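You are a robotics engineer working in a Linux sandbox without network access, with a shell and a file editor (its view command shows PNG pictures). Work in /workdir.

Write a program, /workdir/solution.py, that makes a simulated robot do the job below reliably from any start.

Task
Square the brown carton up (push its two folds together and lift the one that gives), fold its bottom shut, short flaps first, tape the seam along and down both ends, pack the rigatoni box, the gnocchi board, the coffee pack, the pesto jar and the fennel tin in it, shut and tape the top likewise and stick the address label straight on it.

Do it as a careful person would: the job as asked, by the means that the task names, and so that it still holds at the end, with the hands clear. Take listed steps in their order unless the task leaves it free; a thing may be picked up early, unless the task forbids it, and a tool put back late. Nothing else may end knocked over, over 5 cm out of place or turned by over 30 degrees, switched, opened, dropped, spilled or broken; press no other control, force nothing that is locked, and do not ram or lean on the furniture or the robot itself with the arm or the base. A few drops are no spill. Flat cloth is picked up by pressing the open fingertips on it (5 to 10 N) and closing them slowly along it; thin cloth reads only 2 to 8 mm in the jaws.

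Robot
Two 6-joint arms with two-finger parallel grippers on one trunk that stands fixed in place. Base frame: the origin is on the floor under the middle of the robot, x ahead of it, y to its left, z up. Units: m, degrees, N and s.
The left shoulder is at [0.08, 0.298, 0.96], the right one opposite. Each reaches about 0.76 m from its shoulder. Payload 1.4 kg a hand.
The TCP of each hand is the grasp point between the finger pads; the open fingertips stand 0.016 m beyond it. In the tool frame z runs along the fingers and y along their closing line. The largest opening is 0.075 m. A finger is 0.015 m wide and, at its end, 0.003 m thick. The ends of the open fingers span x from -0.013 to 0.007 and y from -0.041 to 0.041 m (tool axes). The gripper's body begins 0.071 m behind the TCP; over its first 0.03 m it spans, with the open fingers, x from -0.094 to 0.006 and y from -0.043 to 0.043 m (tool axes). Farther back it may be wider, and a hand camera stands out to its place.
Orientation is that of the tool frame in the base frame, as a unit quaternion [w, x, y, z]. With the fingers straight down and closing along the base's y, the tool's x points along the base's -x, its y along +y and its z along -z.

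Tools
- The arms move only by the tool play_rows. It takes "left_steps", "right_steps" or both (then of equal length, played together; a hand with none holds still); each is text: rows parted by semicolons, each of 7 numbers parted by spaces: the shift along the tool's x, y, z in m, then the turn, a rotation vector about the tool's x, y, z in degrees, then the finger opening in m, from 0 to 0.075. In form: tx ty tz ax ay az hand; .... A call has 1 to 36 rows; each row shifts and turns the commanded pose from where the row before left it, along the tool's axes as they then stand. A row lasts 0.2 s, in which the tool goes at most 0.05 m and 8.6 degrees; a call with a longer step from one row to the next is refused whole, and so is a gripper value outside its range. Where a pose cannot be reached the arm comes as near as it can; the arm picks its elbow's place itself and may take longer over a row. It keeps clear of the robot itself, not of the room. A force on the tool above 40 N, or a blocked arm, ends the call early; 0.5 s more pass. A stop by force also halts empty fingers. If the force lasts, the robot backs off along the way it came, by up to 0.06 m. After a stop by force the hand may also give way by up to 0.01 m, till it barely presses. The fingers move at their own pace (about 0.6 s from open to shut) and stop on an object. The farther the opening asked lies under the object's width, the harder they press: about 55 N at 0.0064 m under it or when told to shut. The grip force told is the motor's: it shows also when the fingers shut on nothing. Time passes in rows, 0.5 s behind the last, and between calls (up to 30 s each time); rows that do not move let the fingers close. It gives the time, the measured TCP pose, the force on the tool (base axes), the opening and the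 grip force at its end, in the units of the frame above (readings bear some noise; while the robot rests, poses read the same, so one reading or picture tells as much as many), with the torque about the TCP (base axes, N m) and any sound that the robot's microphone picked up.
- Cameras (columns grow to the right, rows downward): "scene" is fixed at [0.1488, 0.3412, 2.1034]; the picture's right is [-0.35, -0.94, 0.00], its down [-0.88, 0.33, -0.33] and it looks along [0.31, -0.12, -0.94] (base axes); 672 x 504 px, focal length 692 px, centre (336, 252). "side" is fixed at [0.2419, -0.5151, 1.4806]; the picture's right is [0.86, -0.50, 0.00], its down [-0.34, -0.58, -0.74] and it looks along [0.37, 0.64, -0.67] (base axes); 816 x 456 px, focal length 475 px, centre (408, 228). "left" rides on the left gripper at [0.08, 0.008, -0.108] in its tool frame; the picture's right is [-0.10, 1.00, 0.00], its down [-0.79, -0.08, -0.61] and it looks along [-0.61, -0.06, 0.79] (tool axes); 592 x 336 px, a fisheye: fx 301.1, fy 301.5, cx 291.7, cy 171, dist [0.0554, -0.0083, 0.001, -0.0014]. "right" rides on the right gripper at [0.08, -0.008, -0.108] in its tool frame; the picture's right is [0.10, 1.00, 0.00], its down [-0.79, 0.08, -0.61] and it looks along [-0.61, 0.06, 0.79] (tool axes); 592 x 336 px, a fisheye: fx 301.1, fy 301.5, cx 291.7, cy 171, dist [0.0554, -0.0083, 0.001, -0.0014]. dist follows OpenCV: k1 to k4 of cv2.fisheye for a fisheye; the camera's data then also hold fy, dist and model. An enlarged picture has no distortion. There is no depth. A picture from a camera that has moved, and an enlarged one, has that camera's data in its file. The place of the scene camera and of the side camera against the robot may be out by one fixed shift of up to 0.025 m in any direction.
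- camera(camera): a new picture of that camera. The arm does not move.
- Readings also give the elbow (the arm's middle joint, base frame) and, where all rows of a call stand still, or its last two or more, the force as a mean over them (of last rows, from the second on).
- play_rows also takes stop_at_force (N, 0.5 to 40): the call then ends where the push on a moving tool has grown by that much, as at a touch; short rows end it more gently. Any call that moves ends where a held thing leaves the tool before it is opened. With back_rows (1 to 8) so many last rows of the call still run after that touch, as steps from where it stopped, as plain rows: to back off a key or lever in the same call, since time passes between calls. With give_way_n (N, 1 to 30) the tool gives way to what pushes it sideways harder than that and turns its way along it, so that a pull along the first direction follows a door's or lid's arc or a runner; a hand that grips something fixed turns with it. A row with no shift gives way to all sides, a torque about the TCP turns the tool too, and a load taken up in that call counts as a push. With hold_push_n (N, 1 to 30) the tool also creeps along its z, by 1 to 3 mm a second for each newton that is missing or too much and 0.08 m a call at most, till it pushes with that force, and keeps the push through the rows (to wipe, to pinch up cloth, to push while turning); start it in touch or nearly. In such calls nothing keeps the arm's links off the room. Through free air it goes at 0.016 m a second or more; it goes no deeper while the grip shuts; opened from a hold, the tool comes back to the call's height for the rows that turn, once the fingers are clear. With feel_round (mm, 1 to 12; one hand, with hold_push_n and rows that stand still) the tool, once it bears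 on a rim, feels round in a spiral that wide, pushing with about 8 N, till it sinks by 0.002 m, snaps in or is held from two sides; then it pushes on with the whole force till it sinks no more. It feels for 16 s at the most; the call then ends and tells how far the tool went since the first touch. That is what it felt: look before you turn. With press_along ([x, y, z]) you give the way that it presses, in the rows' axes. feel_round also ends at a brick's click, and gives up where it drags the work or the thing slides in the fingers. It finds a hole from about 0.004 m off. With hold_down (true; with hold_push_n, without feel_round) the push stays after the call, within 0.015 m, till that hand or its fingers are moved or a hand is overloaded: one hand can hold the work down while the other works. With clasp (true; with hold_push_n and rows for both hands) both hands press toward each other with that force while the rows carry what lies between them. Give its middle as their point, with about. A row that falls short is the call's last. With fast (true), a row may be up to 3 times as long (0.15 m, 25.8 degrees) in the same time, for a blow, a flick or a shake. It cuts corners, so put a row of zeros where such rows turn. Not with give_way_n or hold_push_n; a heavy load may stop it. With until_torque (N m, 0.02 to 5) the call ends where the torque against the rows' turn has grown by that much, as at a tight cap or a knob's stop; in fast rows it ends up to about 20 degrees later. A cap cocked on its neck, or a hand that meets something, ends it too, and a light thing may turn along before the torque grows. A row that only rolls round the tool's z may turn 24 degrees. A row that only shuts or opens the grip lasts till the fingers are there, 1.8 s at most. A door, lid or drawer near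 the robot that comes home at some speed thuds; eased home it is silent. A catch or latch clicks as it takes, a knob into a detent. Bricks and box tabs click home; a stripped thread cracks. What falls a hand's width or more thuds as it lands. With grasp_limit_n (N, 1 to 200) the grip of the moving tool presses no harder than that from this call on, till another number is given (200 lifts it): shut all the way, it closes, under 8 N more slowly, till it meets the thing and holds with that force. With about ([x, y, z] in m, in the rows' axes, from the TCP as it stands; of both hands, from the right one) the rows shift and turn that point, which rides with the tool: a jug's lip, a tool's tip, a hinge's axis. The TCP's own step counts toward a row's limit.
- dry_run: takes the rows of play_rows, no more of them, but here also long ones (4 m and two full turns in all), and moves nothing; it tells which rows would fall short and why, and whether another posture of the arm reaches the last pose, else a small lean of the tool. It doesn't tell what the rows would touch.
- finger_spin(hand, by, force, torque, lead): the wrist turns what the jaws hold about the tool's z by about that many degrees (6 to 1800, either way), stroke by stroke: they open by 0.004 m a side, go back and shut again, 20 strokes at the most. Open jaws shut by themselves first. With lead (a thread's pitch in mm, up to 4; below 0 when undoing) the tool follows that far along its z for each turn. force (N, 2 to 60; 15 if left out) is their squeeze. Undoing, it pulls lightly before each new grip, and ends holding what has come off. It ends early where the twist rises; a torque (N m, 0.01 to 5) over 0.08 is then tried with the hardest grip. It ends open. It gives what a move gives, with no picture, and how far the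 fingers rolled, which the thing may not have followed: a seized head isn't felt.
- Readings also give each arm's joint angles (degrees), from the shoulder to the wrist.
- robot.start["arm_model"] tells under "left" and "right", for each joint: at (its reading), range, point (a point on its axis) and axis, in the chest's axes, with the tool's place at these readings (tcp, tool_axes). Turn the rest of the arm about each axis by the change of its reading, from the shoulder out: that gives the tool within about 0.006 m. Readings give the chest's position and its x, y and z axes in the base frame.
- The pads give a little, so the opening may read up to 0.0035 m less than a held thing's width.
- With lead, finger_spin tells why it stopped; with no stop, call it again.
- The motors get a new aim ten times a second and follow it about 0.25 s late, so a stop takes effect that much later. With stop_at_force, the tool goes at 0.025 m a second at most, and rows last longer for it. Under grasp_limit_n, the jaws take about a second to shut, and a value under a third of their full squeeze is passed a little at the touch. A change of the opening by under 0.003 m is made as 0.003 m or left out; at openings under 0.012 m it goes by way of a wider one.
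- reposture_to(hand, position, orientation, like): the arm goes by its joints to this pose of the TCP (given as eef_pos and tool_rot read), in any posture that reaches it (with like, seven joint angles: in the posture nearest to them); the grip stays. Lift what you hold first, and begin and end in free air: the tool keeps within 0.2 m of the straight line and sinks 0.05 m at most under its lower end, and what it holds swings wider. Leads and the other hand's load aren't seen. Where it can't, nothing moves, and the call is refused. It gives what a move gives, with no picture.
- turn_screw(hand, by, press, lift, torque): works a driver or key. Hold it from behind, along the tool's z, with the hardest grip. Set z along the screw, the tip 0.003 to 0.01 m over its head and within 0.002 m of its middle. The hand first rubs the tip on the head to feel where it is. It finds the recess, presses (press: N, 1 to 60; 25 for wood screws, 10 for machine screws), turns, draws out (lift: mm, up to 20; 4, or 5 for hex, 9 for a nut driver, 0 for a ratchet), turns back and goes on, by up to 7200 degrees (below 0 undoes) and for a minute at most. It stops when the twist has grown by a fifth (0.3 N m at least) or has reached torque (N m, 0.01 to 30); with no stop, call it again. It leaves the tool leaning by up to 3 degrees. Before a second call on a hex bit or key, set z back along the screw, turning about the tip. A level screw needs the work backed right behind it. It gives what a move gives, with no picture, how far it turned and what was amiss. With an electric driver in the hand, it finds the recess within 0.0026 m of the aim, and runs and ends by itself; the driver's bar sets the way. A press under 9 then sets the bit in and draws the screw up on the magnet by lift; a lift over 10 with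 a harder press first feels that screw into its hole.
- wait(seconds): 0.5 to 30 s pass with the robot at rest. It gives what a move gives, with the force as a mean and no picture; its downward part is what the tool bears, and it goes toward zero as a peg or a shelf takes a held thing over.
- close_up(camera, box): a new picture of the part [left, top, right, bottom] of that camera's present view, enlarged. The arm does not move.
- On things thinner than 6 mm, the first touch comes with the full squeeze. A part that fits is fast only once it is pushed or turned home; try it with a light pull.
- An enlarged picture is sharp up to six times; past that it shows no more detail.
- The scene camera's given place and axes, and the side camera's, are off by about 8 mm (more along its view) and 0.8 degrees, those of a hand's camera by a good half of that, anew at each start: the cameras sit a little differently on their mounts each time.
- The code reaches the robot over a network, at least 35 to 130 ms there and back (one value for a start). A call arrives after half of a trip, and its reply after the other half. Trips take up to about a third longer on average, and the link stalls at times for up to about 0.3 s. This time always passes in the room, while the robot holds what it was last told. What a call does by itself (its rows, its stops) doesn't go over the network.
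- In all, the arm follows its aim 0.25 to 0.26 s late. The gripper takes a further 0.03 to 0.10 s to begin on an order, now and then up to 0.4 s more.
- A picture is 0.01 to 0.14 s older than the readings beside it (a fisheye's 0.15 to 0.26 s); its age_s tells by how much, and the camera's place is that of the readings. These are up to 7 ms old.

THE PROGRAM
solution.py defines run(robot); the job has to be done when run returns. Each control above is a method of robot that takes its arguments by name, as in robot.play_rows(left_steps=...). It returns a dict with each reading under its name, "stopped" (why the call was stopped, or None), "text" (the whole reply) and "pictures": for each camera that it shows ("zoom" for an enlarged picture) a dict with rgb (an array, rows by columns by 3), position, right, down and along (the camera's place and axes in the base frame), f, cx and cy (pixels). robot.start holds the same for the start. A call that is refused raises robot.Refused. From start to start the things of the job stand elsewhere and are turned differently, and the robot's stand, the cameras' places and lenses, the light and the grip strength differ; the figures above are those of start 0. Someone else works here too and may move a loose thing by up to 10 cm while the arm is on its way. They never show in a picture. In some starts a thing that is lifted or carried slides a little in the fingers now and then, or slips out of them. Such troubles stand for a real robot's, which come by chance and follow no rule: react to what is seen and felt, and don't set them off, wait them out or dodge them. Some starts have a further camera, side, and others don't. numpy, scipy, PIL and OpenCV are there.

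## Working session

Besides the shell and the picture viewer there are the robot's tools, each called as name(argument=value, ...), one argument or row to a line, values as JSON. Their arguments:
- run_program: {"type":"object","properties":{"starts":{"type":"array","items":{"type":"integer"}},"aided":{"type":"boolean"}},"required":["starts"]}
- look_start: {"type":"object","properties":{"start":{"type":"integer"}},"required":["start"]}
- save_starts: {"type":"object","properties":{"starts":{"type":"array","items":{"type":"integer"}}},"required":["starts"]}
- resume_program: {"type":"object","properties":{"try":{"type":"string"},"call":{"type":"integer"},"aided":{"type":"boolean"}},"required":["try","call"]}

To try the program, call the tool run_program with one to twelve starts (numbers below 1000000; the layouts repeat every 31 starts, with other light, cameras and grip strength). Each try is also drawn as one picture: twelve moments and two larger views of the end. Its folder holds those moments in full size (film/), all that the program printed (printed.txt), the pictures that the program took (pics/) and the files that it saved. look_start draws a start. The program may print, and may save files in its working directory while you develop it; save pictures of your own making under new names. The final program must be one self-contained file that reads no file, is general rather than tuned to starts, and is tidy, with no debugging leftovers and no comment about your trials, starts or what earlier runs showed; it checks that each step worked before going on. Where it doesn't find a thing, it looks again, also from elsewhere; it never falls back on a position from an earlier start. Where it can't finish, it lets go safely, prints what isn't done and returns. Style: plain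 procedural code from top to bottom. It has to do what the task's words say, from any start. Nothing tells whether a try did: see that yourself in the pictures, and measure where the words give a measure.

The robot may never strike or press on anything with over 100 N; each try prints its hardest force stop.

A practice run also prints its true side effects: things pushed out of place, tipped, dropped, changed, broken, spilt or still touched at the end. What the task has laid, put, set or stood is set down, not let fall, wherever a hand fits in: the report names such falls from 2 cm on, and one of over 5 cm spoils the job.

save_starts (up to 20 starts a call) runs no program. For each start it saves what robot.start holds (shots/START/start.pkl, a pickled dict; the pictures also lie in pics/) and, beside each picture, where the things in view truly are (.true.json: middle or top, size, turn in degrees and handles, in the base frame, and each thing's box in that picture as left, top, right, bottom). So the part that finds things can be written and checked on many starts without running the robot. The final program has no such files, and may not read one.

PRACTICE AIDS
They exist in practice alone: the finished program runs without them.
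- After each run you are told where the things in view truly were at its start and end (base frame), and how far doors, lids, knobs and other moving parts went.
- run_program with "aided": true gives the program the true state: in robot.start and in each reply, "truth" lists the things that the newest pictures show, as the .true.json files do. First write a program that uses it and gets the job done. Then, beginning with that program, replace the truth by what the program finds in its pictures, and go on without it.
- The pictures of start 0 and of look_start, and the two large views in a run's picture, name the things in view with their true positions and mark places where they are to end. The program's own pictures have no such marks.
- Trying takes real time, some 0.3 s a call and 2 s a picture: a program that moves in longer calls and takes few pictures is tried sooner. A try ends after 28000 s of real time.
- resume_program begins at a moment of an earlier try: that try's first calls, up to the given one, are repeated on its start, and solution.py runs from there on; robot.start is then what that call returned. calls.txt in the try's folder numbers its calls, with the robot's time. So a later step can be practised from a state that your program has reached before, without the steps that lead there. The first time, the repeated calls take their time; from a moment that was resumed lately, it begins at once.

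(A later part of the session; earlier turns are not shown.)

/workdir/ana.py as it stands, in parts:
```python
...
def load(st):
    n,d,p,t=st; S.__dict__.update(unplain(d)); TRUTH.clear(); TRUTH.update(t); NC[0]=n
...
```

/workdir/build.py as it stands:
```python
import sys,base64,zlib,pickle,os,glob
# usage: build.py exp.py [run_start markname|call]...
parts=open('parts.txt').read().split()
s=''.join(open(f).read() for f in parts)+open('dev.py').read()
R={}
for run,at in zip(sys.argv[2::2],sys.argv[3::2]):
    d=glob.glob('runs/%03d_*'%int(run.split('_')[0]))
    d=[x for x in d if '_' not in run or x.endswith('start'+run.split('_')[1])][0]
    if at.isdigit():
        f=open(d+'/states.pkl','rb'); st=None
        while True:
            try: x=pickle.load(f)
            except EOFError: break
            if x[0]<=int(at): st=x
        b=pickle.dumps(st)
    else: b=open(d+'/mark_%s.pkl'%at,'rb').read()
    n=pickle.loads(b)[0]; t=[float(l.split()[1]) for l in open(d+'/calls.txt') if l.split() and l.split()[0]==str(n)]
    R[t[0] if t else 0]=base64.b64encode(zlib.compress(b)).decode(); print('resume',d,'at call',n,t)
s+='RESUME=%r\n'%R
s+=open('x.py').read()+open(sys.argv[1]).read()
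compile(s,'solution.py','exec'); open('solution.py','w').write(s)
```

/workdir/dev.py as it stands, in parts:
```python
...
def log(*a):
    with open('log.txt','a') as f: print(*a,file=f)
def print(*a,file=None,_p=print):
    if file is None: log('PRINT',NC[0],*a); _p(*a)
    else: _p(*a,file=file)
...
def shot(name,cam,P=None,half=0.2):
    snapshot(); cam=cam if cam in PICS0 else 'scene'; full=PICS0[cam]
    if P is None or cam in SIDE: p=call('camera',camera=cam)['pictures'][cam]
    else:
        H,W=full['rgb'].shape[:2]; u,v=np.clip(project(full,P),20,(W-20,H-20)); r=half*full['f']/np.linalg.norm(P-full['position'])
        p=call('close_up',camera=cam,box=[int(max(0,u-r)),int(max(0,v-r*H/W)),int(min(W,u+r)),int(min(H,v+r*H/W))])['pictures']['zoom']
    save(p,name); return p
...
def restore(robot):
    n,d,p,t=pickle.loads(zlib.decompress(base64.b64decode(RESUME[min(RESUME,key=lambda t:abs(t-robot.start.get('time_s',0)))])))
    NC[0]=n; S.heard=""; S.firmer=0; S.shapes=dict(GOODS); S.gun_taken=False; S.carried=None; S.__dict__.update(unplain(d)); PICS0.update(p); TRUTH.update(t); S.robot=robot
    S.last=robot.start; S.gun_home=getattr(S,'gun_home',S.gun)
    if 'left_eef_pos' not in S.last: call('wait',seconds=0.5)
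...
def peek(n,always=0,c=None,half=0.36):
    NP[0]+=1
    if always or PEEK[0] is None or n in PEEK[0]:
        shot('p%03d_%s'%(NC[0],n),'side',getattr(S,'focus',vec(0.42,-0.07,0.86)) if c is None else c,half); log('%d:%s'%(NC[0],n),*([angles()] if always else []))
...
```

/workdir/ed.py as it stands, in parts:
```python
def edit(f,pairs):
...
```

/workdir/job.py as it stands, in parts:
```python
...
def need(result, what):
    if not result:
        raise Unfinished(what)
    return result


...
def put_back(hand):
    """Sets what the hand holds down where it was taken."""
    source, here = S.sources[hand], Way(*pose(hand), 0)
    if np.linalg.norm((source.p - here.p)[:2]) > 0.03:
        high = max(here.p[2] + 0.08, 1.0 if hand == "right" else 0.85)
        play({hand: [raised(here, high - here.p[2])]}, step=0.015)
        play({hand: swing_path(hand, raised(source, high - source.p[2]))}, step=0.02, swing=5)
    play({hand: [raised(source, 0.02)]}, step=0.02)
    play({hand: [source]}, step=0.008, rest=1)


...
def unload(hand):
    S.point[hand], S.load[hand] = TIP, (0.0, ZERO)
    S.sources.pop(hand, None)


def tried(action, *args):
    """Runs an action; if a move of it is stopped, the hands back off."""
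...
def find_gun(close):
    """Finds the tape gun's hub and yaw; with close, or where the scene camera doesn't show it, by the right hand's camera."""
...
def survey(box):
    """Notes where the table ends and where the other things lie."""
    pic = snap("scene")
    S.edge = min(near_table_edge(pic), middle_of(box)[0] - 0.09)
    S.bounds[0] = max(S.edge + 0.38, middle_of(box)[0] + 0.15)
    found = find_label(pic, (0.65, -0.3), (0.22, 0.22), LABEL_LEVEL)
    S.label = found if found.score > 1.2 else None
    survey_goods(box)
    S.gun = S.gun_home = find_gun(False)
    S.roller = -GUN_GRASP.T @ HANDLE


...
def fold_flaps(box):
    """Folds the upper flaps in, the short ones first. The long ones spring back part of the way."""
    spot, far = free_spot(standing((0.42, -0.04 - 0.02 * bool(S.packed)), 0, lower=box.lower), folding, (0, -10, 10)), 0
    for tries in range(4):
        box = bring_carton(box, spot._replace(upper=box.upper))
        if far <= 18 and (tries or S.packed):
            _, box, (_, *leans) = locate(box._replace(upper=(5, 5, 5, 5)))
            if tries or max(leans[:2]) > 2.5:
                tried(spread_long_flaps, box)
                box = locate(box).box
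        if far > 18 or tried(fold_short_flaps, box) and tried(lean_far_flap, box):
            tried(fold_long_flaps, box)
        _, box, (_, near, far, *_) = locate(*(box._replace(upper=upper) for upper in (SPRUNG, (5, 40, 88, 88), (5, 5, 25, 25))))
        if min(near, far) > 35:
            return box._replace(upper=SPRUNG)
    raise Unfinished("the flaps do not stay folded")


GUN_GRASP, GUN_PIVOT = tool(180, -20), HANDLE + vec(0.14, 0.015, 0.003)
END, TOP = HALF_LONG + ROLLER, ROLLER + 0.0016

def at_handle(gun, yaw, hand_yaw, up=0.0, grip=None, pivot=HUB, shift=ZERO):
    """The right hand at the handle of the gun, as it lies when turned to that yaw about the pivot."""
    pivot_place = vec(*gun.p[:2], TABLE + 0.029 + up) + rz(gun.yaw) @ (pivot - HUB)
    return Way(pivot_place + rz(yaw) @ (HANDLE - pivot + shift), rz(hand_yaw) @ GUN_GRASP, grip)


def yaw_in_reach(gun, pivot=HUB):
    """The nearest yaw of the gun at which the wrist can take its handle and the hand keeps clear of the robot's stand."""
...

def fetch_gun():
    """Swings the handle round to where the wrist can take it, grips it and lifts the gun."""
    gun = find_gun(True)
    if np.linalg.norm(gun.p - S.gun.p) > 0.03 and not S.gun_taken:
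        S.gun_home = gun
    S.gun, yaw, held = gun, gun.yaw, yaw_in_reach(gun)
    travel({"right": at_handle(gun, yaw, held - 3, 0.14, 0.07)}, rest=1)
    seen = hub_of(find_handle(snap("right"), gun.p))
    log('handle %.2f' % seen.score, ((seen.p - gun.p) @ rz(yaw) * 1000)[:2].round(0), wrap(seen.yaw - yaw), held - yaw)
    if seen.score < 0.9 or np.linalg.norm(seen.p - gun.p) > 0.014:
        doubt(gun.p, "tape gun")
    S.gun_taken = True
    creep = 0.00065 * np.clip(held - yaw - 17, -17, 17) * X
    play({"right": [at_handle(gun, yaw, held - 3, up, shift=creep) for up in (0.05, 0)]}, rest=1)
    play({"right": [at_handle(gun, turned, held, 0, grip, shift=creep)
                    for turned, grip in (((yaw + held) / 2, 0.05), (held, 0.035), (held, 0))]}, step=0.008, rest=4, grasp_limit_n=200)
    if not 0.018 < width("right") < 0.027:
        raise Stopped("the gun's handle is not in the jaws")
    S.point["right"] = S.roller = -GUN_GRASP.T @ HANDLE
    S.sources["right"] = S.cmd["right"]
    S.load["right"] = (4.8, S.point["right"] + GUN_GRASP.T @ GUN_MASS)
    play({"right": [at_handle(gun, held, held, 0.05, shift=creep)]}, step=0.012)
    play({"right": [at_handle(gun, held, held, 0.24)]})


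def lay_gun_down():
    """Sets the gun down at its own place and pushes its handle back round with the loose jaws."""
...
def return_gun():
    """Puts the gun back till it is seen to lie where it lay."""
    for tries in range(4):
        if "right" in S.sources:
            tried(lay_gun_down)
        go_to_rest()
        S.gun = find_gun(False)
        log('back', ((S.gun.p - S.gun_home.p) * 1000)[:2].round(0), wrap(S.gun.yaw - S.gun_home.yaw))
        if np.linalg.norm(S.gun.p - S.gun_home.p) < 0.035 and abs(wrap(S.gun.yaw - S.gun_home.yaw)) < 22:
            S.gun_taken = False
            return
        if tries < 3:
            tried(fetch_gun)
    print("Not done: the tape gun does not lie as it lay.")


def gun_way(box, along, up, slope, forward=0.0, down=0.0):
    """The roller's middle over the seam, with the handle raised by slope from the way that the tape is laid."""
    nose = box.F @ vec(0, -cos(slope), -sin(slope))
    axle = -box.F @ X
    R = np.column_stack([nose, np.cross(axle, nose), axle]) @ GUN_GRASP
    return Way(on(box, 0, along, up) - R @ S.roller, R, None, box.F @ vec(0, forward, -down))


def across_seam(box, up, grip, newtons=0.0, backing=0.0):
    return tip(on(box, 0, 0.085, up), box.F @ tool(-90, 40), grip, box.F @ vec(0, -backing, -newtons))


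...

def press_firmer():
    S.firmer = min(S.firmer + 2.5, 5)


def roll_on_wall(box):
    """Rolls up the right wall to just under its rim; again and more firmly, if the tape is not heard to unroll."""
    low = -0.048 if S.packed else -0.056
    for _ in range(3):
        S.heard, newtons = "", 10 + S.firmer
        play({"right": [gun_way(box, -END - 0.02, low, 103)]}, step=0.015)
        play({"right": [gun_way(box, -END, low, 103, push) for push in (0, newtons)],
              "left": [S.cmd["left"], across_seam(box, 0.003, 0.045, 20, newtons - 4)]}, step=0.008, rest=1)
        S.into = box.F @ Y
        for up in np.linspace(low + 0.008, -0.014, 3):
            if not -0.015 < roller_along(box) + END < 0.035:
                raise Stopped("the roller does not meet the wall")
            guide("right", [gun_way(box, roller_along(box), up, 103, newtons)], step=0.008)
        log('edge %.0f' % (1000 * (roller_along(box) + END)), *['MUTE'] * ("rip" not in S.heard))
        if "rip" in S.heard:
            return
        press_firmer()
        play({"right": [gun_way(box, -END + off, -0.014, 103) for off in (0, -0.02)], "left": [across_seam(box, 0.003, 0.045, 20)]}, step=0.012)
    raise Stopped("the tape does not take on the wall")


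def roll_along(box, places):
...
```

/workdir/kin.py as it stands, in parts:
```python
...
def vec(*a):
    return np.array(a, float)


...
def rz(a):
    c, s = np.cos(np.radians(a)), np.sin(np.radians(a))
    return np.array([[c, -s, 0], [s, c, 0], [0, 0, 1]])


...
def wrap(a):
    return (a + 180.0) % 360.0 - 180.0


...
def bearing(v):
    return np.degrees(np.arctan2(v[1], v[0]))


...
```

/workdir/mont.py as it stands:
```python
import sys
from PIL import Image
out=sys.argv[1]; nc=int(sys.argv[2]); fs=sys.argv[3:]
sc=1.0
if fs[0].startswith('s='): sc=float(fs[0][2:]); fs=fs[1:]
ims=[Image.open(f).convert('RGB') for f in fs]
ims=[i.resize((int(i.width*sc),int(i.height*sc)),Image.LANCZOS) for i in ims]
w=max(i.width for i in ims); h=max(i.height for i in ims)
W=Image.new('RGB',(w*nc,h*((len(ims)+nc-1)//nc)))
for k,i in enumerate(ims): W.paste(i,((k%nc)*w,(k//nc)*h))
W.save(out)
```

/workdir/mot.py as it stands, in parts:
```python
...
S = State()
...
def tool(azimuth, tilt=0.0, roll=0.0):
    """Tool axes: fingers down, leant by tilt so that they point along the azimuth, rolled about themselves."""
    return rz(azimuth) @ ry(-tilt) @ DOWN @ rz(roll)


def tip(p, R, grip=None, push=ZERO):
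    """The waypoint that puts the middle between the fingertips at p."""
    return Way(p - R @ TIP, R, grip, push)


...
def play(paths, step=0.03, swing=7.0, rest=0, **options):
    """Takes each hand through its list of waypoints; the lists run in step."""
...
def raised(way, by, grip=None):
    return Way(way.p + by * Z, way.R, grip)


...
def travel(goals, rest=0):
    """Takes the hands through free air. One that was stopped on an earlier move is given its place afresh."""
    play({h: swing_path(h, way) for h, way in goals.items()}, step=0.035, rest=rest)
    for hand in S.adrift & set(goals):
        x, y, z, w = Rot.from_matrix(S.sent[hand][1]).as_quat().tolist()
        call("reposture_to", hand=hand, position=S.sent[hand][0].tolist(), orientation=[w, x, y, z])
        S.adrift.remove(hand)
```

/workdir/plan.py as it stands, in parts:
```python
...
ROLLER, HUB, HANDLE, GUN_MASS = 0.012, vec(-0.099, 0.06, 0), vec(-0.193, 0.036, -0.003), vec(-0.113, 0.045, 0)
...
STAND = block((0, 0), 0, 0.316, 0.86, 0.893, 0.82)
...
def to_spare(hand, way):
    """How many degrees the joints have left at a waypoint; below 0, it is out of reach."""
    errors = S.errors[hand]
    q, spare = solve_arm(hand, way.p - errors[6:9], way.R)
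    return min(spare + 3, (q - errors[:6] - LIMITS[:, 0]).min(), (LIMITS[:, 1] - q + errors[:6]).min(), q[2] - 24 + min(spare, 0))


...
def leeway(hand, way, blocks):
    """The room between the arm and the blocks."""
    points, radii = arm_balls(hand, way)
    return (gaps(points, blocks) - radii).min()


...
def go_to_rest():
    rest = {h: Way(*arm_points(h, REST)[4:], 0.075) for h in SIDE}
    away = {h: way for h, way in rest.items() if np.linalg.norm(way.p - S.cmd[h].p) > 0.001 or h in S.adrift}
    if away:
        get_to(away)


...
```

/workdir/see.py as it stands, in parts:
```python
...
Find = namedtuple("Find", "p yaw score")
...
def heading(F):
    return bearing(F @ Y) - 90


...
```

```bash
cd /workdir && mkdir -p bak7 && cp kin.py mot.py see.py plan.py job.py pack.py bak7/ && cat > /tmp/e.py <<'E'
from ed import edit
edit('see.py',[("    return bearing(F @ Y) - 90\n","    return wrap(bearing(F @ Y) - 90)\n")])
edit('job.py',[
('''        high = max(here.p[2] + 0.08, 1.0 if hand == "right" else 0.85)
        play({hand: [raised(here, high - here.p[2])]}, step=0.015)
''','''        high = 1.0 if hand == "right" else 0.85
        play({hand: [raised(here, max(0.08, high - here.p[2]))]}, step=0.015)
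'''),
('''    S.roller = -GUN_GRASP.T @ HANDLE
''','''    S.gun_grasp, S.roller = GUN_GRASP, -GUN_GRASP.T @ HANDLE
'''),
('''GUN_GRASP, GUN_PIVOT = tool(180, -20), HANDLE + vec(0.14, 0.015, 0.003)
''','''GUN_GRASP, GUN_PIVOT, DROOP = tool(180, -20), HANDLE + vec(0.14, 0.015, 0.003), 0.004 * Z
OTHER_GUN_GRASPS = [tool(180, tilt, roll) for tilt, roll in ((0, 0), (0, 180), (22, 0), (-25, 180), (12, 180))]
'''),
("rz(hand_yaw) @ GUN_GRASP, grip)","rz(hand_yaw) @ S.gun_grasp, grip)"),
(('def fetch_gun():','    travel({"right": at_handle(gun, yaw, held - 3, 0.14, 0.07)}, rest=1)'),
'''def reaches_gun(gun, grasps):
    """Chooses the first of the grasps that is within reach."""
    for grasp in grasps:
        S.gun_grasp = grasp
        held = yaw_in_reach(gun)
        if min(to_spare("right", at_handle(gun, yaw, held)) for yaw in (gun.yaw, held)) > -5:
            return True
    return False


def on_hub(hub, up=0.0, newtons=0.0):
    return tip(hub + (0.008 + up) * Z, tool(bearing(hub - vec(0.06, -0.3, 0)), 35), 0, -newtons * Z)


def drag_gun():
    """Drags a gun that has fallen too far off to its own place, with the shut fingertips on its hub."""
    start, end = S.gun.p, S.gun_home.p + (rz(S.gun_home.yaw) - rz(S.gun.yaw)) @ (HANDLE - HUB) / 2
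    travel({"right": on_hub(start, 0.12)})
    play({"right": [on_hub(start, 0.02)]})
    play({"right": [on_hub(start), on_hub(start, 0, 12), on_hub(end, 0, 12), on_hub(end)]}, step=0.012)
    peek('dragged', c=end)
    play({"right": [on_hub(end, 0.15)]})


def fetch_gun():
    """Swings the handle round to where the wrist can take it, grips it and lifts the gun."""
    gun = find_gun(True)
    if np.linalg.norm(gun.p - S.gun.p) > 0.03 and not S.gun_taken:
        S.gun_home = gun
    S.gun, S.gun_grasp = gun, GUN_GRASP
    if S.gun_taken and not reaches_gun(gun, [GUN_GRASP] + OTHER_GUN_GRASPS):
        return drag_gun()
    yaw, held = gun.yaw, yaw_in_reach(gun)
'''),
('''    S.point["right"] = S.roller = -GUN_GRASP.T @ HANDLE
''','''    S.point["right"] = S.roller = -S.gun_grasp.T @ (HANDLE + DROOP)
'''),
("S.point[\"right\"] + GUN_GRASP.T @ GUN_MASS)","S.point[\"right\"] + S.gun_grasp.T @ GUN_MASS)"),
])
E
cat ed.py; python3 /tmp/e.py; sed -n 680,765p job.py
```

```text
def edit(f,pairs):
    s=open(f).read()
    for a,b in pairs:
        if isinstance(a,tuple):
            i=s.index(a[0]); j=s.index(a[1],i) if a[1] else len(s); s=s[:i]+b+s[j:]
        else:
            assert s.count(a)==1,(f,a,s.count(a)); s=s.replace(a,b)
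    open(f,'w').write(s)


def at_handle(gun, yaw, hand_yaw, up=0.0, grip=None, pivot=HUB, shift=ZERO):
    """The right hand at the handle of the gun, as it lies when turned to that yaw about the pivot."""
    pivot_place = vec(*gun.p[:2], TABLE + 0.029 + up) + rz(gun.yaw) @ (pivot - HUB)
    return Way(pivot_place + rz(yaw) @ (HANDLE - pivot + shift), rz(hand_yaw) @ S.gun_grasp, grip)


def yaw_in_reach(gun, pivot=HUB):
    """The nearest yaw of the gun at which the wrist can take its handle and the hand keeps clear of the robot's stand."""
    for yaw in gun.yaw + np.arange(60):
        clear = yaw > gun.yaw + 35 or leeway("right", at_handle(gun, gun.yaw, yaw - 3, 0.03, 0.07), [STAND]) > 0.023
        if clear and solve_arm("right", *at_handle(gun, yaw, yaw, pivot=pivot)[:2])[0][5] - S.errors["right"][5] < 113:
            break
    return yaw


def reaches_gun(gun, grasps):
    """Chooses the first of the grasps that is within reach."""
    for grasp in grasps:
        S.gun_grasp = grasp
        held = yaw_in_reach(gun)
        if min(to_spare("right", at_handle(gun, yaw, held)) for yaw in (gun.yaw, held)) > -5:
            return True
    return False


def on_hub(hub, up=0.0, newtons=0.0):
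    return tip(hub + (0.008 + up) * Z, tool(bearing(hub - vec(0.06, -0.3, 0)), 35), 0, -newtons * Z)


def drag_gun():
    """Drags a gun that has fallen too far off to its own place, with the shut fingertips on its hub."""
    start, end = S.gun.p, S.gun_home.p + (rz(S.gun_home.yaw) - rz(S.gun.yaw)) @ (HANDLE - HUB) / 2
    travel({"right": on_hub(start, 0.12)})
    play({"right": [on_hub(start, 0.02)]})
    play({"right": [on_hub(start), on_hub(start, 0, 12), on_hub(end, 0, 12), on_hub(end)]}, step=0.012)
    peek('dragged', c=end)
    play({"right": [on_hub(end, 0.15)]})


def fetch_gun():
    """Swings the handle round to where the wrist can take it, grips it and lifts the gun."""
    gun = find_gun(True)
    if np.linalg.norm(gun.p - S.gun.p) > 0.03 and not S.gun_taken:
        S.gun_home = gun
    S.gun, S.gun_grasp = gun, GUN_GRASP
    if S.gun_taken and not reaches_gun(gun, [GUN_GRASP] + OTHER_GUN_GRASPS):
        return drag_gun()
    yaw, held = gun.yaw, yaw_in_reach(gun)
    travel({"right": at_handle(gun, yaw, held - 3, 0.14, 0.07)}, rest=1)
    seen = hub_of(find_handle(snap("right"), gun.p))
    log('handle %.2f' % seen.score, ((seen.p - gun.p) @ rz(yaw) * 1000)[:2].round(0), wrap(seen.yaw - yaw), held - yaw)
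    if seen.score < 0.9 or np.linalg.norm(seen.p - gun.p) > 0.014:
        doubt(gun.p, "tape gun")
    S.gun_taken = True
    creep = 0.00065 * np.clip(held - yaw - 17, -17, 17) * X
    play({"right": [at_handle(gun, yaw, held - 3, up, shift=creep) for up in (0.05, 0)]}, rest=1)
    play({"right": [at_handle(gun, turned, held, 0, grip, shift=creep)
                    for turned, grip in (((yaw + held) / 2, 0.05), (held, 0.035), (held, 0))]}, step=0.008, rest=4, grasp_limit_n=200)
    if not 0.018 < width("right") < 0.027:
        raise Stopped("the gun's handle is not in the jaws")
    S.point["right"] = S.roller = -S.gun_grasp.T @ (HANDLE + DROOP)
    S.sources["right"] = S.cmd["right"]
    S.load["right"] = (4.8, S.point["right"] + S.gun_grasp.T @ GUN_MASS)
    play({"right": [at_handle(gun, held, held, 0.05, shift=creep)]}, step=0.012)
    play({"right": [at_handle(gun, held, held, 0.24)]})


def lay_gun_down():
    """Sets the gun down at its own place and pushes its handle back round with the loose jaws."""
    def way(yaw, up=0.0, grip=None, aside=0.0):
        return at_handle(S.gun_home, yaw, held, up, grip, GUN_PIVOT, aside * Y)

    yaw, held = S.gun_home.yaw, yaw_in_reach(S.gun_home, GUN_PIVOT)
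    slack = ramp(held - yaw, [0, 8], [0, 0.018])
    play({"right": swing_path("right", way(held, 0.24)) + [way(held, 0.04)]}, step=0.02, swing=5)
    play({"right": [way(held)]}, step=0.008, rest=1)
    unload("right")
    S.gun = S.gun_home
    play({"right": [way(held, 0, 0.03), way((yaw + held) / 2, 0, 0.04), way(yaw, 0, 0.05, slack), way(yaw, 0, 0.07)]}, step=0.008, rest=1)
    play({"right": [way(yaw, 0.05), way(yaw, 0.22)]})


def return_gun():
    """Puts the gun back till it is seen to lie where it lay."""
```

```bash
cd /workdir && cat > /tmp/e.py <<'E'
from ed import edit
edit('job.py',[
('''def fetch_gun():
    """Swings the handle round to where the wrist can take it, grips it and lifts the gun."""
''','''def fetch_gun(anyhow=False):
    """Swings the handle round to where the wrist can take it, grips it and lifts the gun. With anyhow, any grasp will do."""
'''),
("    if S.gun_taken and not reaches_gun(gun, [GUN_GRASP] + OTHER_GUN_GRASPS):","    if anyhow and not reaches_gun(gun, [GUN_GRASP] + OTHER_GUN_GRASPS):"),
("""    for tries in range(4):
        if "right" in S.sources:""","""    for tries in range(5):
        if "right" in S.sources:"""),
('''        if tries < 3:
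            tried(fetch_gun)
    print("Not done: the tape gun does not lie as it lay.")
''','''        if tries < 4:
            tried(fetch_gun, True)
    need(reaches_gun(S.gun, [GUN_GRASP]), "the tape gun has fallen out of reach")
    print("Not done: the tape gun does not lie as it lay.")
'''),
('''    """Rolls up the right wall to just under its rim; again and more firmly, if the tape is not heard to unroll."""
    low = -0.048 if S.packed else -0.056
    for _ in range(3):
''','''    """Rolls up the right wall to just under its rim. If no tape is heard to unroll, the gun may have slid in the jaws: tries to either side."""
    low = -0.048 if S.packed else -0.056
    for aside in (0.012, 0.012, -0.036, 0):
'''),
('''        press_firmer()
        play({"right": [gun_way(box, -END + off, -0.014, 103) for off in (0, -0.02)], "left": [across_seam(box, 0.003, 0.045, 20)]}, step=0.012)
''','''        play({"right": [gun_way(box, -END + off, -0.014, 103) for off in (0, -0.02)], "left": [across_seam(box, 0.003, 0.045, 20)]}, step=0.012)
        S.point["right"] = S.roller = S.roller - aside * GUN_GRASP.T @ Z
    press_firmer()
'''),
])
E
python3 /tmp/e.py; sed -n '/^def roll_on_wall/,/^def roll_along/p' job.py
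cat > /tmp/t.py <<'E'
import sys; sys.path.insert(0,'/workdir')
exec(''.join(open('/workdir/'+f).read() for f in open('/workdir/parts.txt').read().split()))
S.errors={'right':np.zeros(15),'left':np.zeros(15)}; S.bounds=vec(.6,.44)
G=[GUN_GRASP]+OTHER_GUN_GRASPS
def which(g):
    return next((k for k in range(len(G)) if reaches_gun(g,[G[k]])),'-')
for home in ((0.35,-0.45),(0.47,-0.405),(0.55,-0.5)):
    H=Find(vec(*home,0.792),10,0)
    print(home,'at home  ',*[which(Find(H.p,y,0)) for y in range(-180,180,15)])
    print(home,'dragged  ',*[which(Find(H.p+(rz(10)-rz(y))@(HANDLE-HUB)/2,y,0)) for y in range(-180,180,15)])
    r=[]
    for g in G:
        S.gun_grasp=g; held=yaw_in_reach(H,GUN_PIVOT); r.append('%d:%.0f/%.0f'%(held,to_spare('right',at_handle(H,held,held,pivot=GUN_PIVOT)),1000*leeway('right',at_handle(H,10,held,0,0.07,pivot=GUN_PIVOT),[STAND])))
    print('   lay down',*r)
print([round(to_spare('right',on_hub(vec(x,-0.3,0.792)))) for x in (0.3,0.4,0.5,0.6,0.65,0.7,0.75)])
E
python3 /tmp/t.py
```

```text
def roll_on_wall(box):
    """Rolls up the right wall to just under its rim. If no tape is heard to unroll, the gun may have slid in the jaws: tries to either side."""
    low = -0.048 if S.packed else -0.056
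    for aside in (0.012, 0.012, -0.036, 0):
        S.heard, newtons = "", 10 + S.firmer
        play({"right": [gun_way(box, -END - 0.02, low, 103)]}, step=0.015)
        play({"right": [gun_way(box, -END, low, 103, push) for push in (0, newtons)],
              "left": [S.cmd["left"], across_seam(box, 0.003, 0.045, 20, newtons - 4)]}, step=0.008, rest=1)
        S.into = box.F @ Y
        for up in np.linspace(low + 0.008, -0.014, 3):
            if not -0.015 < roller_along(box) + END < 0.035:
                raise Stopped("the roller does not meet the wall")
            guide("right", [gun_way(box, roller_along(box), up, 103, newtons)], step=0.008)
        log('edge %.0f' % (1000 * (roller_along(box) + END)), *['MUTE'] * ("rip" not in S.heard))
        if "rip" in S.heard:
            return
        play({"right": [gun_way(box, -END + off, -0.014, 103) for off in (0, -0.02)], "left": [across_seam(box, 0.003, 0.045, 20)]}, step=0.012)
        S.point["right"] = S.roller = S.roller - aside * GUN_GRASP.T @ Z
    press_firmer()
    raise Stopped("the tape does not take on the wall")


def roll_along(box, places):
(0.35, -0.45) at home   0 0 0 0 0 0 0 0 0 2 0 0 0 0 0 0 0 0 0 0 0 1 1 1
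(0.35, -0.45) dragged   0 0 0 0 0 0 0 0 2 2 0 0 0 0 0 0 0 0 0 0 0 0 0 0
   lay down 21:23/35 20:11/26 10:49/56 27:6/40 10:33/58 10:50/63
(0.47, -0.405) at home   2 2 1 1 0 0 0 0 0 2 2 0 0 0 0 0 0 0 1 1 3 3 3 3
(0.47, -0.405) dragged   1 0 0 0 0 0 0 0 0 2 2 0 0 0 0 0 0 0 0 0 0 1 1 1
   lay down 27:6/105 33:6/125 10:50/126 42:6/144 10:48/91 10:34/148
(0.55, -0.5) at home   - - - 2 2 0 0 0 2 2 2 0 0 0 0 0 - - - - - - - -
(0.55, -0.5) dragged   2 2 2 1 0 0 0 0 2 2 2 0 0 0 0 0 0 2 2 3 3 3 3 2
   lay down 25:6/186 29:5/201 10:27/181 37:-20/190 10:64/206 10:-17/137
[10, 31, 56, 63, 43, 5, -55]
```

```bash
cd /workdir && cat > g3.py <<'E'
def main(robot):
    global GUN_GRASP
    restore(robot); PEEK[0]=('dragged','laid'); S.focus=vec(0.5,-0.35,0.8)
    S.gun_grasp=GUN_GRASP; unload('right')
    return_gun(); shot('a','scene',S.gun.p,0.35)
    log('PHASE2',S.gun_taken)
    if S.gun_taken: return
    real,std=S.gun_home,GUN_GRASP
    GUN_GRASP=OTHER_GUN_GRASPS[1]
    ok=tried(fetch_gun); GUN_GRASP=std
    S.gun_home=Find(real.p+vec(0.03,-0.06,0),-50,1)
    if ok: tried(lay_gun_down)
    S.gun_home=real; go_to_rest(); shot('b','scene',S.gun.p,0.35)
    return_gun(); shot('c','scene',S.gun.p,0.35)
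E
python3 build.py g3.py 064_89 190
```

```text
resume runs/064_start89 at call 188 [353.9]
```

resume_program(
  try="064_start89",
  call=188,
  aided=true,
)

```text
start 89: the program ran to its end; ended at 387 s after 16 calls; force stops 0; side effects: none; picture: runs/067_start89/film.png
truly, at the start (base frame, m): rigatoni box middle [0.296, 0.36, 0.761], turned 91.0 degrees; brown carton inside top [0.397, 0.027, 0.828], turned -84.0 degrees; gnocchi board middle [0.637, 0.423, 0.748], turned 78.0 degrees; coffee pack middle [0.454, 0.433, 0.76], turned 168.0 degrees; pesto jar middle [0.468, 0.221, 0.766], turned 53.0 degrees; fennel tin middle [0.305, 0.22, 0.76], turned -64.0 degrees; address label middle [0.724, -0.201, 0.815], turned -115.0 degrees; brown carton front bottom flap middle [0.348, 0.022, 0.742], turned to 0.0 degrees (shut 90.0, open 0.0); brown carton left bottom flap middle [0.348, 0.057, 0.749], turned to 0.0 degrees (shut 90.0, open 0.0); brown carton back bottom flap middle [0.365, -0.147, 0.752], turned to 0.0 degrees (shut 90.0, open 0.0); brown carton right bottom flap middle [0.373, -0.181, 0.745], turned to -0.0 degrees (shut 90.0, open 0.0); brown carton left wall middle [0.442, 0.067, 0.749], turned to 2.0 degrees (shut 90.0, open 0.0); brown carton back wall middle [0.463, -0.137, 0.752], turned to 178.0 degrees (shut 90.0, open 0.0); brown carton right wall middle [0.467, -0.172, 0.745], turned to 2.0 degrees (shut 90.0, open 0.0); brown carton front top flap middle [0.544, 0.042, 0.742], turned to 0.0 degrees (shut 90.0, open 0.0); brown carton left top flap middle [0.537, 0.077, 0.749], turned to 0.0 degrees (shut 90.0, open 0.0)
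truly, at the end (base frame, m): brown carton middle [0.35, -0.173, 0.881], turned -42.0 degrees; rigatoni box middle [0.296, 0.36, 0.761], turned 91.0 degrees; brown carton inside top [0.409, -0.109, 0.931], turned -42.0 degrees; gnocchi board middle [0.637, 0.423, 0.748], turned 78.0 degrees; coffee pack middle [0.454, 0.433, 0.76], turned 168.0 degrees; pesto jar middle [0.468, 0.223, 0.766], turned 53.0 degrees; fennel tin middle [0.305, 0.22, 0.76], turned -64.0 degrees; address label middle [0.724, -0.201, 0.815], turned -115.0 degrees; red tape gun middle [0.219, -0.503, 0.763], turned 15.0 degrees; brown carton front bottom flap middle [0.374, -0.147, 0.963], turned to 52.6 degrees (shut 90.0, open 0.0); brown carton right bottom flap middle [0.467, -0.162, 0.935], turned to 87.5 degrees (shut 90.0, open 0.0); brown carton right wall middle [0.499, -0.191, 0.881], turned to 89.9 degrees (shut 90.0, open 0.0); brown carton front top flap middle [0.351, -0.172, 0.783], turned to 1.5 degrees (shut 90.0, open 0.0); brown carton right top flap middle [0.499, -0.191, 0.787], turned to 0.0 degrees (shut 90.0, open 0.0); brown carton left bottom flap middle [0.351, -0.056, 0.935], turned to 87.5 degrees (shut 90.0, open 0.0); brown carton back bottom flap middle [0.444, -0.07, 0.963], turned to 52.7 degrees (shut 90.0, open 0.0)
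truly, parts that move: brown carton front bottom flap turns from 90 (shut) to 0 (open) degrees: 0 at the start, 0 to 90.3 on the way, 52.6 at the end; brown carton left bottom flap turns from 90 (shut) to 0 (open) degrees: 0 at the start, 0 to 90 on the way, 87.5 at the end; brown carton back bottom flap turns from 90 (shut) to 0 (open) degrees: 0 at the start, 0 to 90.3 on the way, 52.7 at the end; brown carton right bottom flap turns from 90 (shut) to 0 (open) degrees: -0 at the start, -0 to 90 on the way, 87.5 at the end; brown carton left wall turns from 90 (shut) to 0 (open) degrees: 2 at the start, 2 to 89.9 on the way, 89.9 at the end; brown carton back wall turns from 90 (shut) to 0 (open) degrees: 178 at the start, 90.1 to 178 on the way, 90.1 at the end; brown carton right wall turns from 90 (shut) to 0 (open) degrees: 2 at the start, 2 to 89.9 on the way, 89.9 at the end; brown carton front top flap turns from 90 (shut) to 0 (open) degrees: 0 at the start, 0 to 1.5 on the way, 1.5 at the end
```

```bash
cd /workdir; cat runs/067_start89/log.txt | cut -c1-400; cat runs/067_start89/trace.txt | cut -c1-220 | head -50
```

```text
gun 0.37 0.45 90
gun 0.43 0.65 94
gun 0.44 0.63 96
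gun 0.32 0.58 88
gun 0.32 0.34 59
gun 0.40 0.59 85
gun 0.28 0.39 160
FAIL Unfinished the tape gun was not found ['return_gun', 'find_gun']
END 204 386.5
189 play_rows t=356.2 real=3.8 {}
    l cmd [0.176 0.284 0.99 ] err [ 143. -200.   18.] rot [ -2.  -7. -22.] ff [0. 0. 0.] F [ 2. -2.  2.] w 0.0748 q [42.3, -11.4, 0.0, 111.0, 43.6, 97.6, 9.3]
    r cmd [ 0.176 -0.284  0.99 ] err [ 252. -150.  275.] rot [  85.   -4. -108.] ff [0. 0. 0.] F [ 1. -1.  2.] w 0.0748 q [-37.3, 10.6, 0.0, 39.4, 86.8, 62.1, 103.2]
190 reposture_to t=357.5 real=3.8 {'hand': 'left', 'position': [0.16683248640617818, 0.2834283692579037, 1.0017386777053003], 'orientation': [0.2587452116874438, 0.06854240558056499, 0.9633670487896299, -0.01663680775894
191 reposture_to t=359.3 real=4.7 {'hand': 'right', 'position': [0.16797898135014272, -0.27781771338444683, 1.00808181677989], 'orientation': [0.26546559611290393, -0.07761925125207289, 0.9605726269963819, 0.028346029364
192 camera t=359.3 real=1.2 {'camera': 'scene'}
193 play_rows t=364.3 real=11.7 {}
    r cmd [ 0.4   -0.416  0.967] err [ 0.  3. -1.] rot [ 0. -0. -0.] ff [0. 0. 0.] F [-4.  0. -1.] w 0.0748 q [-2.3, 9.9, 0.0, 98.7, 65.9, 107.7, -103.7]
194 camera t=364.3 real=1.8 {'camera': 'right'}
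195 play_rows t=366.8 real=5.8 {}
    r cmd [ 0.4   -0.416  0.967] err [ 0.  3. -1.] rot [ 0. -0. -0.] ff [0. 0. 0.] F [-4.  0. -2.] w 0.0748 q [-2.3, 9.9, 0.0, 98.7, 65.9, 107.7, -103.7]
196 camera t=366.8 real=1.7 {'camera': 'right'}
197 play_rows t=374.2 real=17.6 {}
    r cmd [ 0.371 -0.505  0.969] err [-0. -1. -1.] rot [-0.  0.  0.] ff [0. 0. 0.] F [ 5. -4.  2.] w 0.0748 q [-37.7, 29.8, 0.0, 66.0, 83.4, 88.8, 41.3]
198 camera t=374.2 real=2.3 {'camera': 'right'}
199 play_rows t=376.7 real=6.4 {}
    r cmd [ 0.377 -0.375  0.971] err [ 0. -0. -2.] rot [-0.  0.  0.] ff [0. 0. 0.] F [ 5. -3.  2.] w 0.0748 q [-23.7, 21.2, 0.0, 80.4, 83.2, 80.7, 54.8]
200 camera t=376.7 real=1.9 {'camera': 'right'}
201 play_rows t=384.0 real=17.3 {}
    r cmd [ 0.48  -0.416  0.967] err [-0.  1. -1.] rot [ 1.  0. -0.] ff [0. 0. 0.] F [4. 0. 1.] w 0.0748 q [-2.2, 28.7, 0.0, 73.4, 73.0, 107.6, -103.2]
202 camera t=384.0 real=2.1 {'camera': 'right'}
203 play_rows t=386.5 real=5.1 {}
    r cmd [ 0.32  -0.416  0.967] err [ 0.  1. -2.] rot [ 0. -0.  0.] ff [0. 0. 0.] F [ 3. -1.  1.] w 0.0748 q [-3.3, -7.5, 0.0, 116.3, 65.4, 107.7, -105.0]
204 camera t=386.5 real=1.5 {'camera': 'right'}
```

View /workdir/runs/067_start89/film.png

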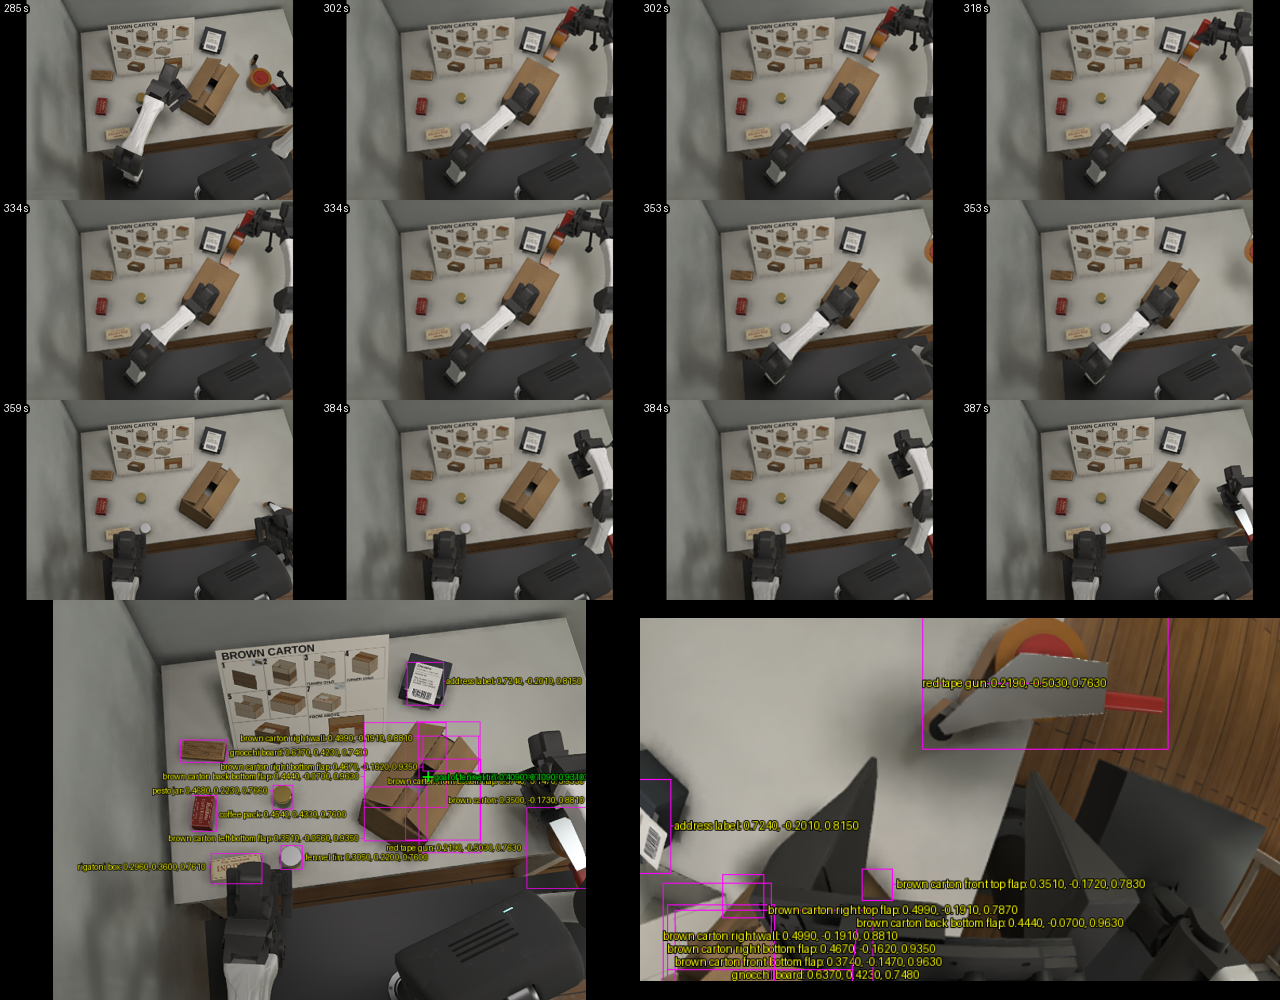

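```bash
cd /workdir && cat > g3.py <<'E'
def main(robot):
    global GUN_GRASP
    restore(robot); PEEK[0]=('dragged','laid'); S.focus=vec(0.5,-0.35,0.8)
    S.gun_grasp=GUN_GRASP
    fetch_gun(); real,std=S.gun_home,GUN_GRASP
    S.gun_home=Find(real.p+vec(-0.03,-0.01,0),125,1); lay_gun_down(); S.gun_home=real
    go_to_rest(); S.gun=find_gun(False)
    a=S.gun.p; b=a+vec(0.17,0.02,0)
    travel({"right": on_hub(a, 0.12)}); play({"right": [on_hub(a, 0.02)]})
    play({"right": [on_hub(a), on_hub(a, 0, 12), on_hub(b, 0, 12), on_hub(b)]}, step=0.012); peek('dragged',c=b)
    play({"right": [on_hub(b, 0.15)]})
    return_gun(); shot('a','scene',S.gun.p,0.35)
    log('PHASE2',S.gun_taken)
    if S.gun_taken: return
    GUN_GRASP=OTHER_GUN_GRASPS[1]
    ok=tried(fetch_gun); GUN_GRASP=std
    S.gun_home=Find(real.p+vec(0.03,-0.06,0),-50,1)
    if ok: tried(lay_gun_down)
    S.gun_home=real; go_to_rest(); shot('b','scene',S.gun.p,0.35)
    return_gun(); shot('c','scene',S.gun.p,0.35)
E
python3 - <<'E'
import pickle
print(pickle.load(open('/workdir/runs/064_start89/mark_turn0.pkl','rb'))[0])
E
python3 build.py g3.py 064_89 146
```

```text
827
resume runs/064_start89 at call 143 [263.2]
```

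resume_program(
  try="064_start89",
  call=143,
  aided=true,
)

```text
start 89: the program ran to its end; ended at 299 s after 15 calls; force stops 1, the hardest at 40 N; side effects: pp gun is still touched; picture: runs/068_start89/film.png
truly, at the start (base frame, m): rigatoni box middle [0.296, 0.36, 0.761], turned 91.0 degrees; brown carton inside top [0.397, 0.027, 0.828], turned -84.0 degrees; gnocchi board middle [0.637, 0.423, 0.748], turned 78.0 degrees; coffee pack middle [0.454, 0.433, 0.76], turned 168.0 degrees; pesto jar middle [0.468, 0.221, 0.766], turned 53.0 degrees; fennel tin middle [0.305, 0.22, 0.76], turned -64.0 degrees; address label middle [0.724, -0.201, 0.815], turned -115.0 degrees; brown carton front bottom flap middle [0.348, 0.022, 0.742], turned to 0.0 degrees (shut 90.0, open 0.0); brown carton left bottom flap middle [0.348, 0.057, 0.749], turned to 0.0 degrees (shut 90.0, open 0.0); brown carton back bottom flap middle [0.365, -0.147, 0.752], turned to 0.0 degrees (shut 90.0, open 0.0); brown carton right bottom flap middle [0.373, -0.181, 0.745], turned to -0.0 degrees (shut 90.0, open 0.0); brown carton left wall middle [0.442, 0.067, 0.749], turned to 2.0 degrees (shut 90.0, open 0.0); brown carton back wall middle [0.463, -0.137, 0.752], turned to 178.0 degrees (shut 90.0, open 0.0); brown carton right wall middle [0.467, -0.172, 0.745], turned to 2.0 degrees (shut 90.0, open 0.0); brown carton front top flap middle [0.544, 0.042, 0.742], turned to 0.0 degrees (shut 90.0, open 0.0); brown carton left top flap middle [0.537, 0.077, 0.749], turned to 0.0 degrees (shut 90.0, open 0.0)
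truly, at the end (base frame, m): brown carton middle [0.372, -0.181, 0.881], turned -39.0 degrees; rigatoni box middle [0.296, 0.36, 0.761], turned 91.0 degrees; brown carton inside top [0.426, -0.114, 0.931], turned -39.0 degrees; gnocchi board middle [0.637, 0.423, 0.748], turned 78.0 degrees; coffee pack middle [0.454, 0.433, 0.76], turned 168.0 degrees; pesto jar middle [0.468, 0.223, 0.766], turned 53.0 degrees; fennel tin middle [0.305, 0.22, 0.76], turned -64.0 degrees; address label middle [0.724, -0.201, 0.815], turned -115.0 degrees; red tape gun middle [0.46, -0.431, 0.769], turned 122.0 degrees; brown carton left bottom flap middle [0.366, -0.064, 0.935], turned to 87.5 degrees (shut 90.0, open 0.0); brown carton left wall middle [0.332, -0.037, 0.881], turned to 89.9 degrees (shut 90.0, open 0.0); brown carton back bottom flap middle [0.46, -0.073, 0.963], turned to 52.5 degrees (shut 90.0, open 0.0); brown carton back wall middle [0.482, -0.047, 0.881], turned to 90.1 degrees (shut 90.0, open 0.0); brown carton right top flap middle [0.521, -0.191, 0.787], turned to -0.0 degrees (shut 90.0, open 0.0); brown carton front bottom flap middle [0.393, -0.155, 0.964], turned to 52.2 degrees (shut 90.0, open 0.0); brown carton right wall middle [0.521, -0.191, 0.881], turned to 89.9 degrees (shut 90.0, open 0.0)
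truly, parts that move: brown carton front bottom flap turns from 90 (shut) to 0 (open) degrees: 0 at the start, 0 to 90.3 on the way, 52.2 at the end; brown carton left bottom flap turns from 90 (shut) to 0 (open) degrees: 0 at the start, 0 to 118.3 on the way, 87.5 at the end; brown carton back bottom flap turns from 90 (shut) to 0 (open) degrees: 0 at the start, 0 to 90.3 on the way, 52.5 at the end; brown carton right bottom flap turns from 90 (shut) to 0 (open) degrees: -0 at the start, -0 to 118.2 on the way, 87.5 at the end; brown carton left wall turns from 90 (shut) to 0 (open) degrees: 2 at the start, 2 to 135 on the way, 89.9 at the end; brown carton back wall turns from 90 (shut) to 0 (open) degrees: 178 at the start, 45 to 178 on the way, 90.1 at the end; brown carton right wall turns from 90 (shut) to 0 (open) degrees: 2 at the start, 2 to 135 on the way, 89.9 at the end; brown carton front top flap turns from 90 (shut) to 0 (open) degrees: 0 at the start, 0 to 2.5 on the way, 1.2 at the end
```

```bash
cd /workdir; cat runs/068_start89/log.txt | cut -c1-400; cat runs/068_start89/trace.txt | cut -c1-200 | tail -22; ls runs/068_start89; python3 mont.py v/m.png 2 s=0.8 runs/068_start89/p*STOP.png $(ls runs/068_start89/pics/*scene.png | tail -1)
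```

```text
gun 1.43 1.12 9
gun 1.22 1.48 5
handle 1.30 [-1. -1.] 0.0 17.0
!! 157 stopped in row 3 (right hand): the force on the tool passed its limit at 40 N (the readings are from after the
158:STOP bbf=52 fbf=52 lbf=88 rw=90
FAIL Stopped stopped in row 3 (right hand): the force on the tool passed  ['lay_gun_down', 'play', 'play']
EASED right 153 lay_gun_down [ 0.51 -0.47  1.01] [-27.  66.  14. 119.  78.  26.] 53deg 0mm
END 158 299.3
    r cmd [ 0.39  -0.442  0.91 ] err [-1.  1. -1.] rot [0. 1. 0.] ff [0. 0. 0.] F [ 4. -3.  0.] w 0.0694 q [-36.0, 12.7, 0.0, 105.9, 52.8, 76.1, 80.6]
148 play_rows t=277.3 real=8.0 {}
    r cmd [ 0.389 -0.447  0.89 ] err [-1.  2. -1.] rot [-1. -0.  3.] ff [0. 0. 0.] F [ 2. -4.  0.] w 0.0694 q [-38.3, 8.4, 0.0, 118.5, 42.8, 71.1, 114.7]
149 camera t=277.3 real=2.6 {'camera': 'right'}
150 play_rows t=279.9 real=10.4 {}
    r cmd [ 0.389 -0.447  0.75 ] err [1. 1. 2.] rot [-1. -0.  3.] ff [0. 0. 0.] F [-2. -0.  5.] w 0.0694 q [-38.4, 29.2, 0.0, 130.0, 10.2, 71.0, 114.8]
151 play_rows t=283.0 real=17.3 {'grasp_limit_n': 200}
    r cmd [ 0.405 -0.471  0.75 ] err [-2.  3.  1.] rot [0. 0. 0.] ff [0. 0. 0.] F [1. 0. 1.] w 0.0218 q [-40.4, 33.4, 0.0, 122.2, 15.7, 70.1, 112.7]
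152 play_rows t=284.8 real=12.7 {}
    r cmd [ 0.591 -0.416  0.815] err [-1.  3. -0.] rot [0. 0. 0.] ff [0. 0. 0.] F [ 1. -0. -8.] w 0.0218 q [-40.3, 25.4, 0.0, 120.0, 25.7, 69.9, 113.0]
153 play_rows t=286.8 real=15.4 {}
    r cmd [ 0.591 -0.416  1.005] err [ 1.  4. -1.] rot [0. 0. 0.] ff [0. 0. 0.] F [-0.  1. -7.] w 0.0218 q [-39.9, 10.8, 0.0, 92.6, 67.6, 70.0, 113.5]
154 play_rows t=294.8 real=57.4 {}
    r cmd [ 0.431 -0.3    0.834] err [-2. -0.  4.] rot [-10. -20.  -1.] ff [0. 0. 0.] F [-8.  5. -4.] w 0.0218 q [-27.8, 54.7, 0.0, 44.8, 75.1, 78.6, 25.9]
155 play_rows t=295.9 real=8.9 {}
    r cmd [ 0.431 -0.3    0.805] err [-1. -0.  5.] rot [ -9. -18.  -1.] ff [0. 0. 0.] F [ 5. -4. -3.] w 0.0218 q [-27.8, 58.1, 0.0, 45.7, 72.4, 78.7, 25.9]
156 play_rows t=298.0 real=13.4 {}
    r cmd [ 0.431 -0.3    0.765] err [-4.  8. 15.] rot [ -6. -16.  -1.] ff [0. 0. 0.] F [-3.  3. -1.] w 0.0218 q [-27.7, 62.9, 0.0, 46.7, 70.0, 77.2, 26.1]
157 play_rows t=299.3 real=7.4 {}
    r cmd [ 0.511 -0.476  0.75 ] err [-7.  6. 40.] rot [ -5. -14.  -2.] ff [0. 0. 0.] F [-2.  2.  4.] w 0.0297 q [-27.8, 68.4, 0.0, 40.1, 73.2, 76.9, 26.2]
    !! stopped in row 3 (right hand): the force on the tool passed its limit at 40 N (the readings are from after the stop); the commanded pose is now the measured one ['stopped in row 3 (right hand):
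158 close_up t=299.3 real=1.9 {'camera': 'side', 'box': [239, 281, 548, 453]}
calls.txt
film
film.png
log.txt
p157_STOP.pkl
p157_STOP.png
pics
printed.txt
solution.py
states.pkl
trace.txt
```

View /workdir/v/m.png

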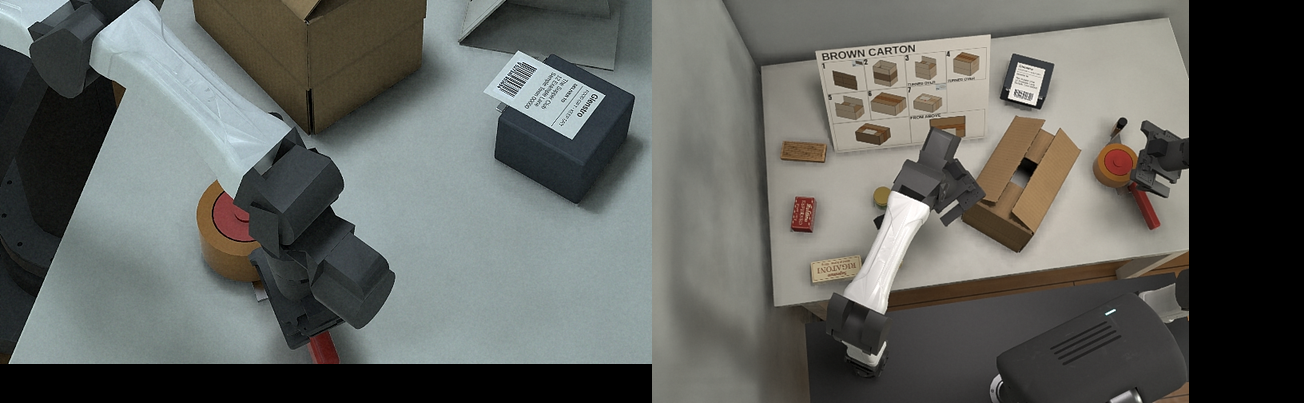

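```bash
cd /workdir && python3 - <<'E'
s=open('g3.py').read()
s=s.replace("""    fetch_gun(); real,std=S.gun_home,GUN_GRASP
""","""    std=GUN_GRASP; GUN_GRASP=OTHER_GUN_GRASPS[2]; fetch_gun(); real=S.gun_home; GUN_GRASP=std
""").replace("125,1); lay_gun_down()","125,1); tried(lay_gun_down)")
open('g3.py','w').write(s)
E
python3 build.py g3.py 064_89 146
```

```text
resume runs/064_start89 at call 143 [263.2]
```

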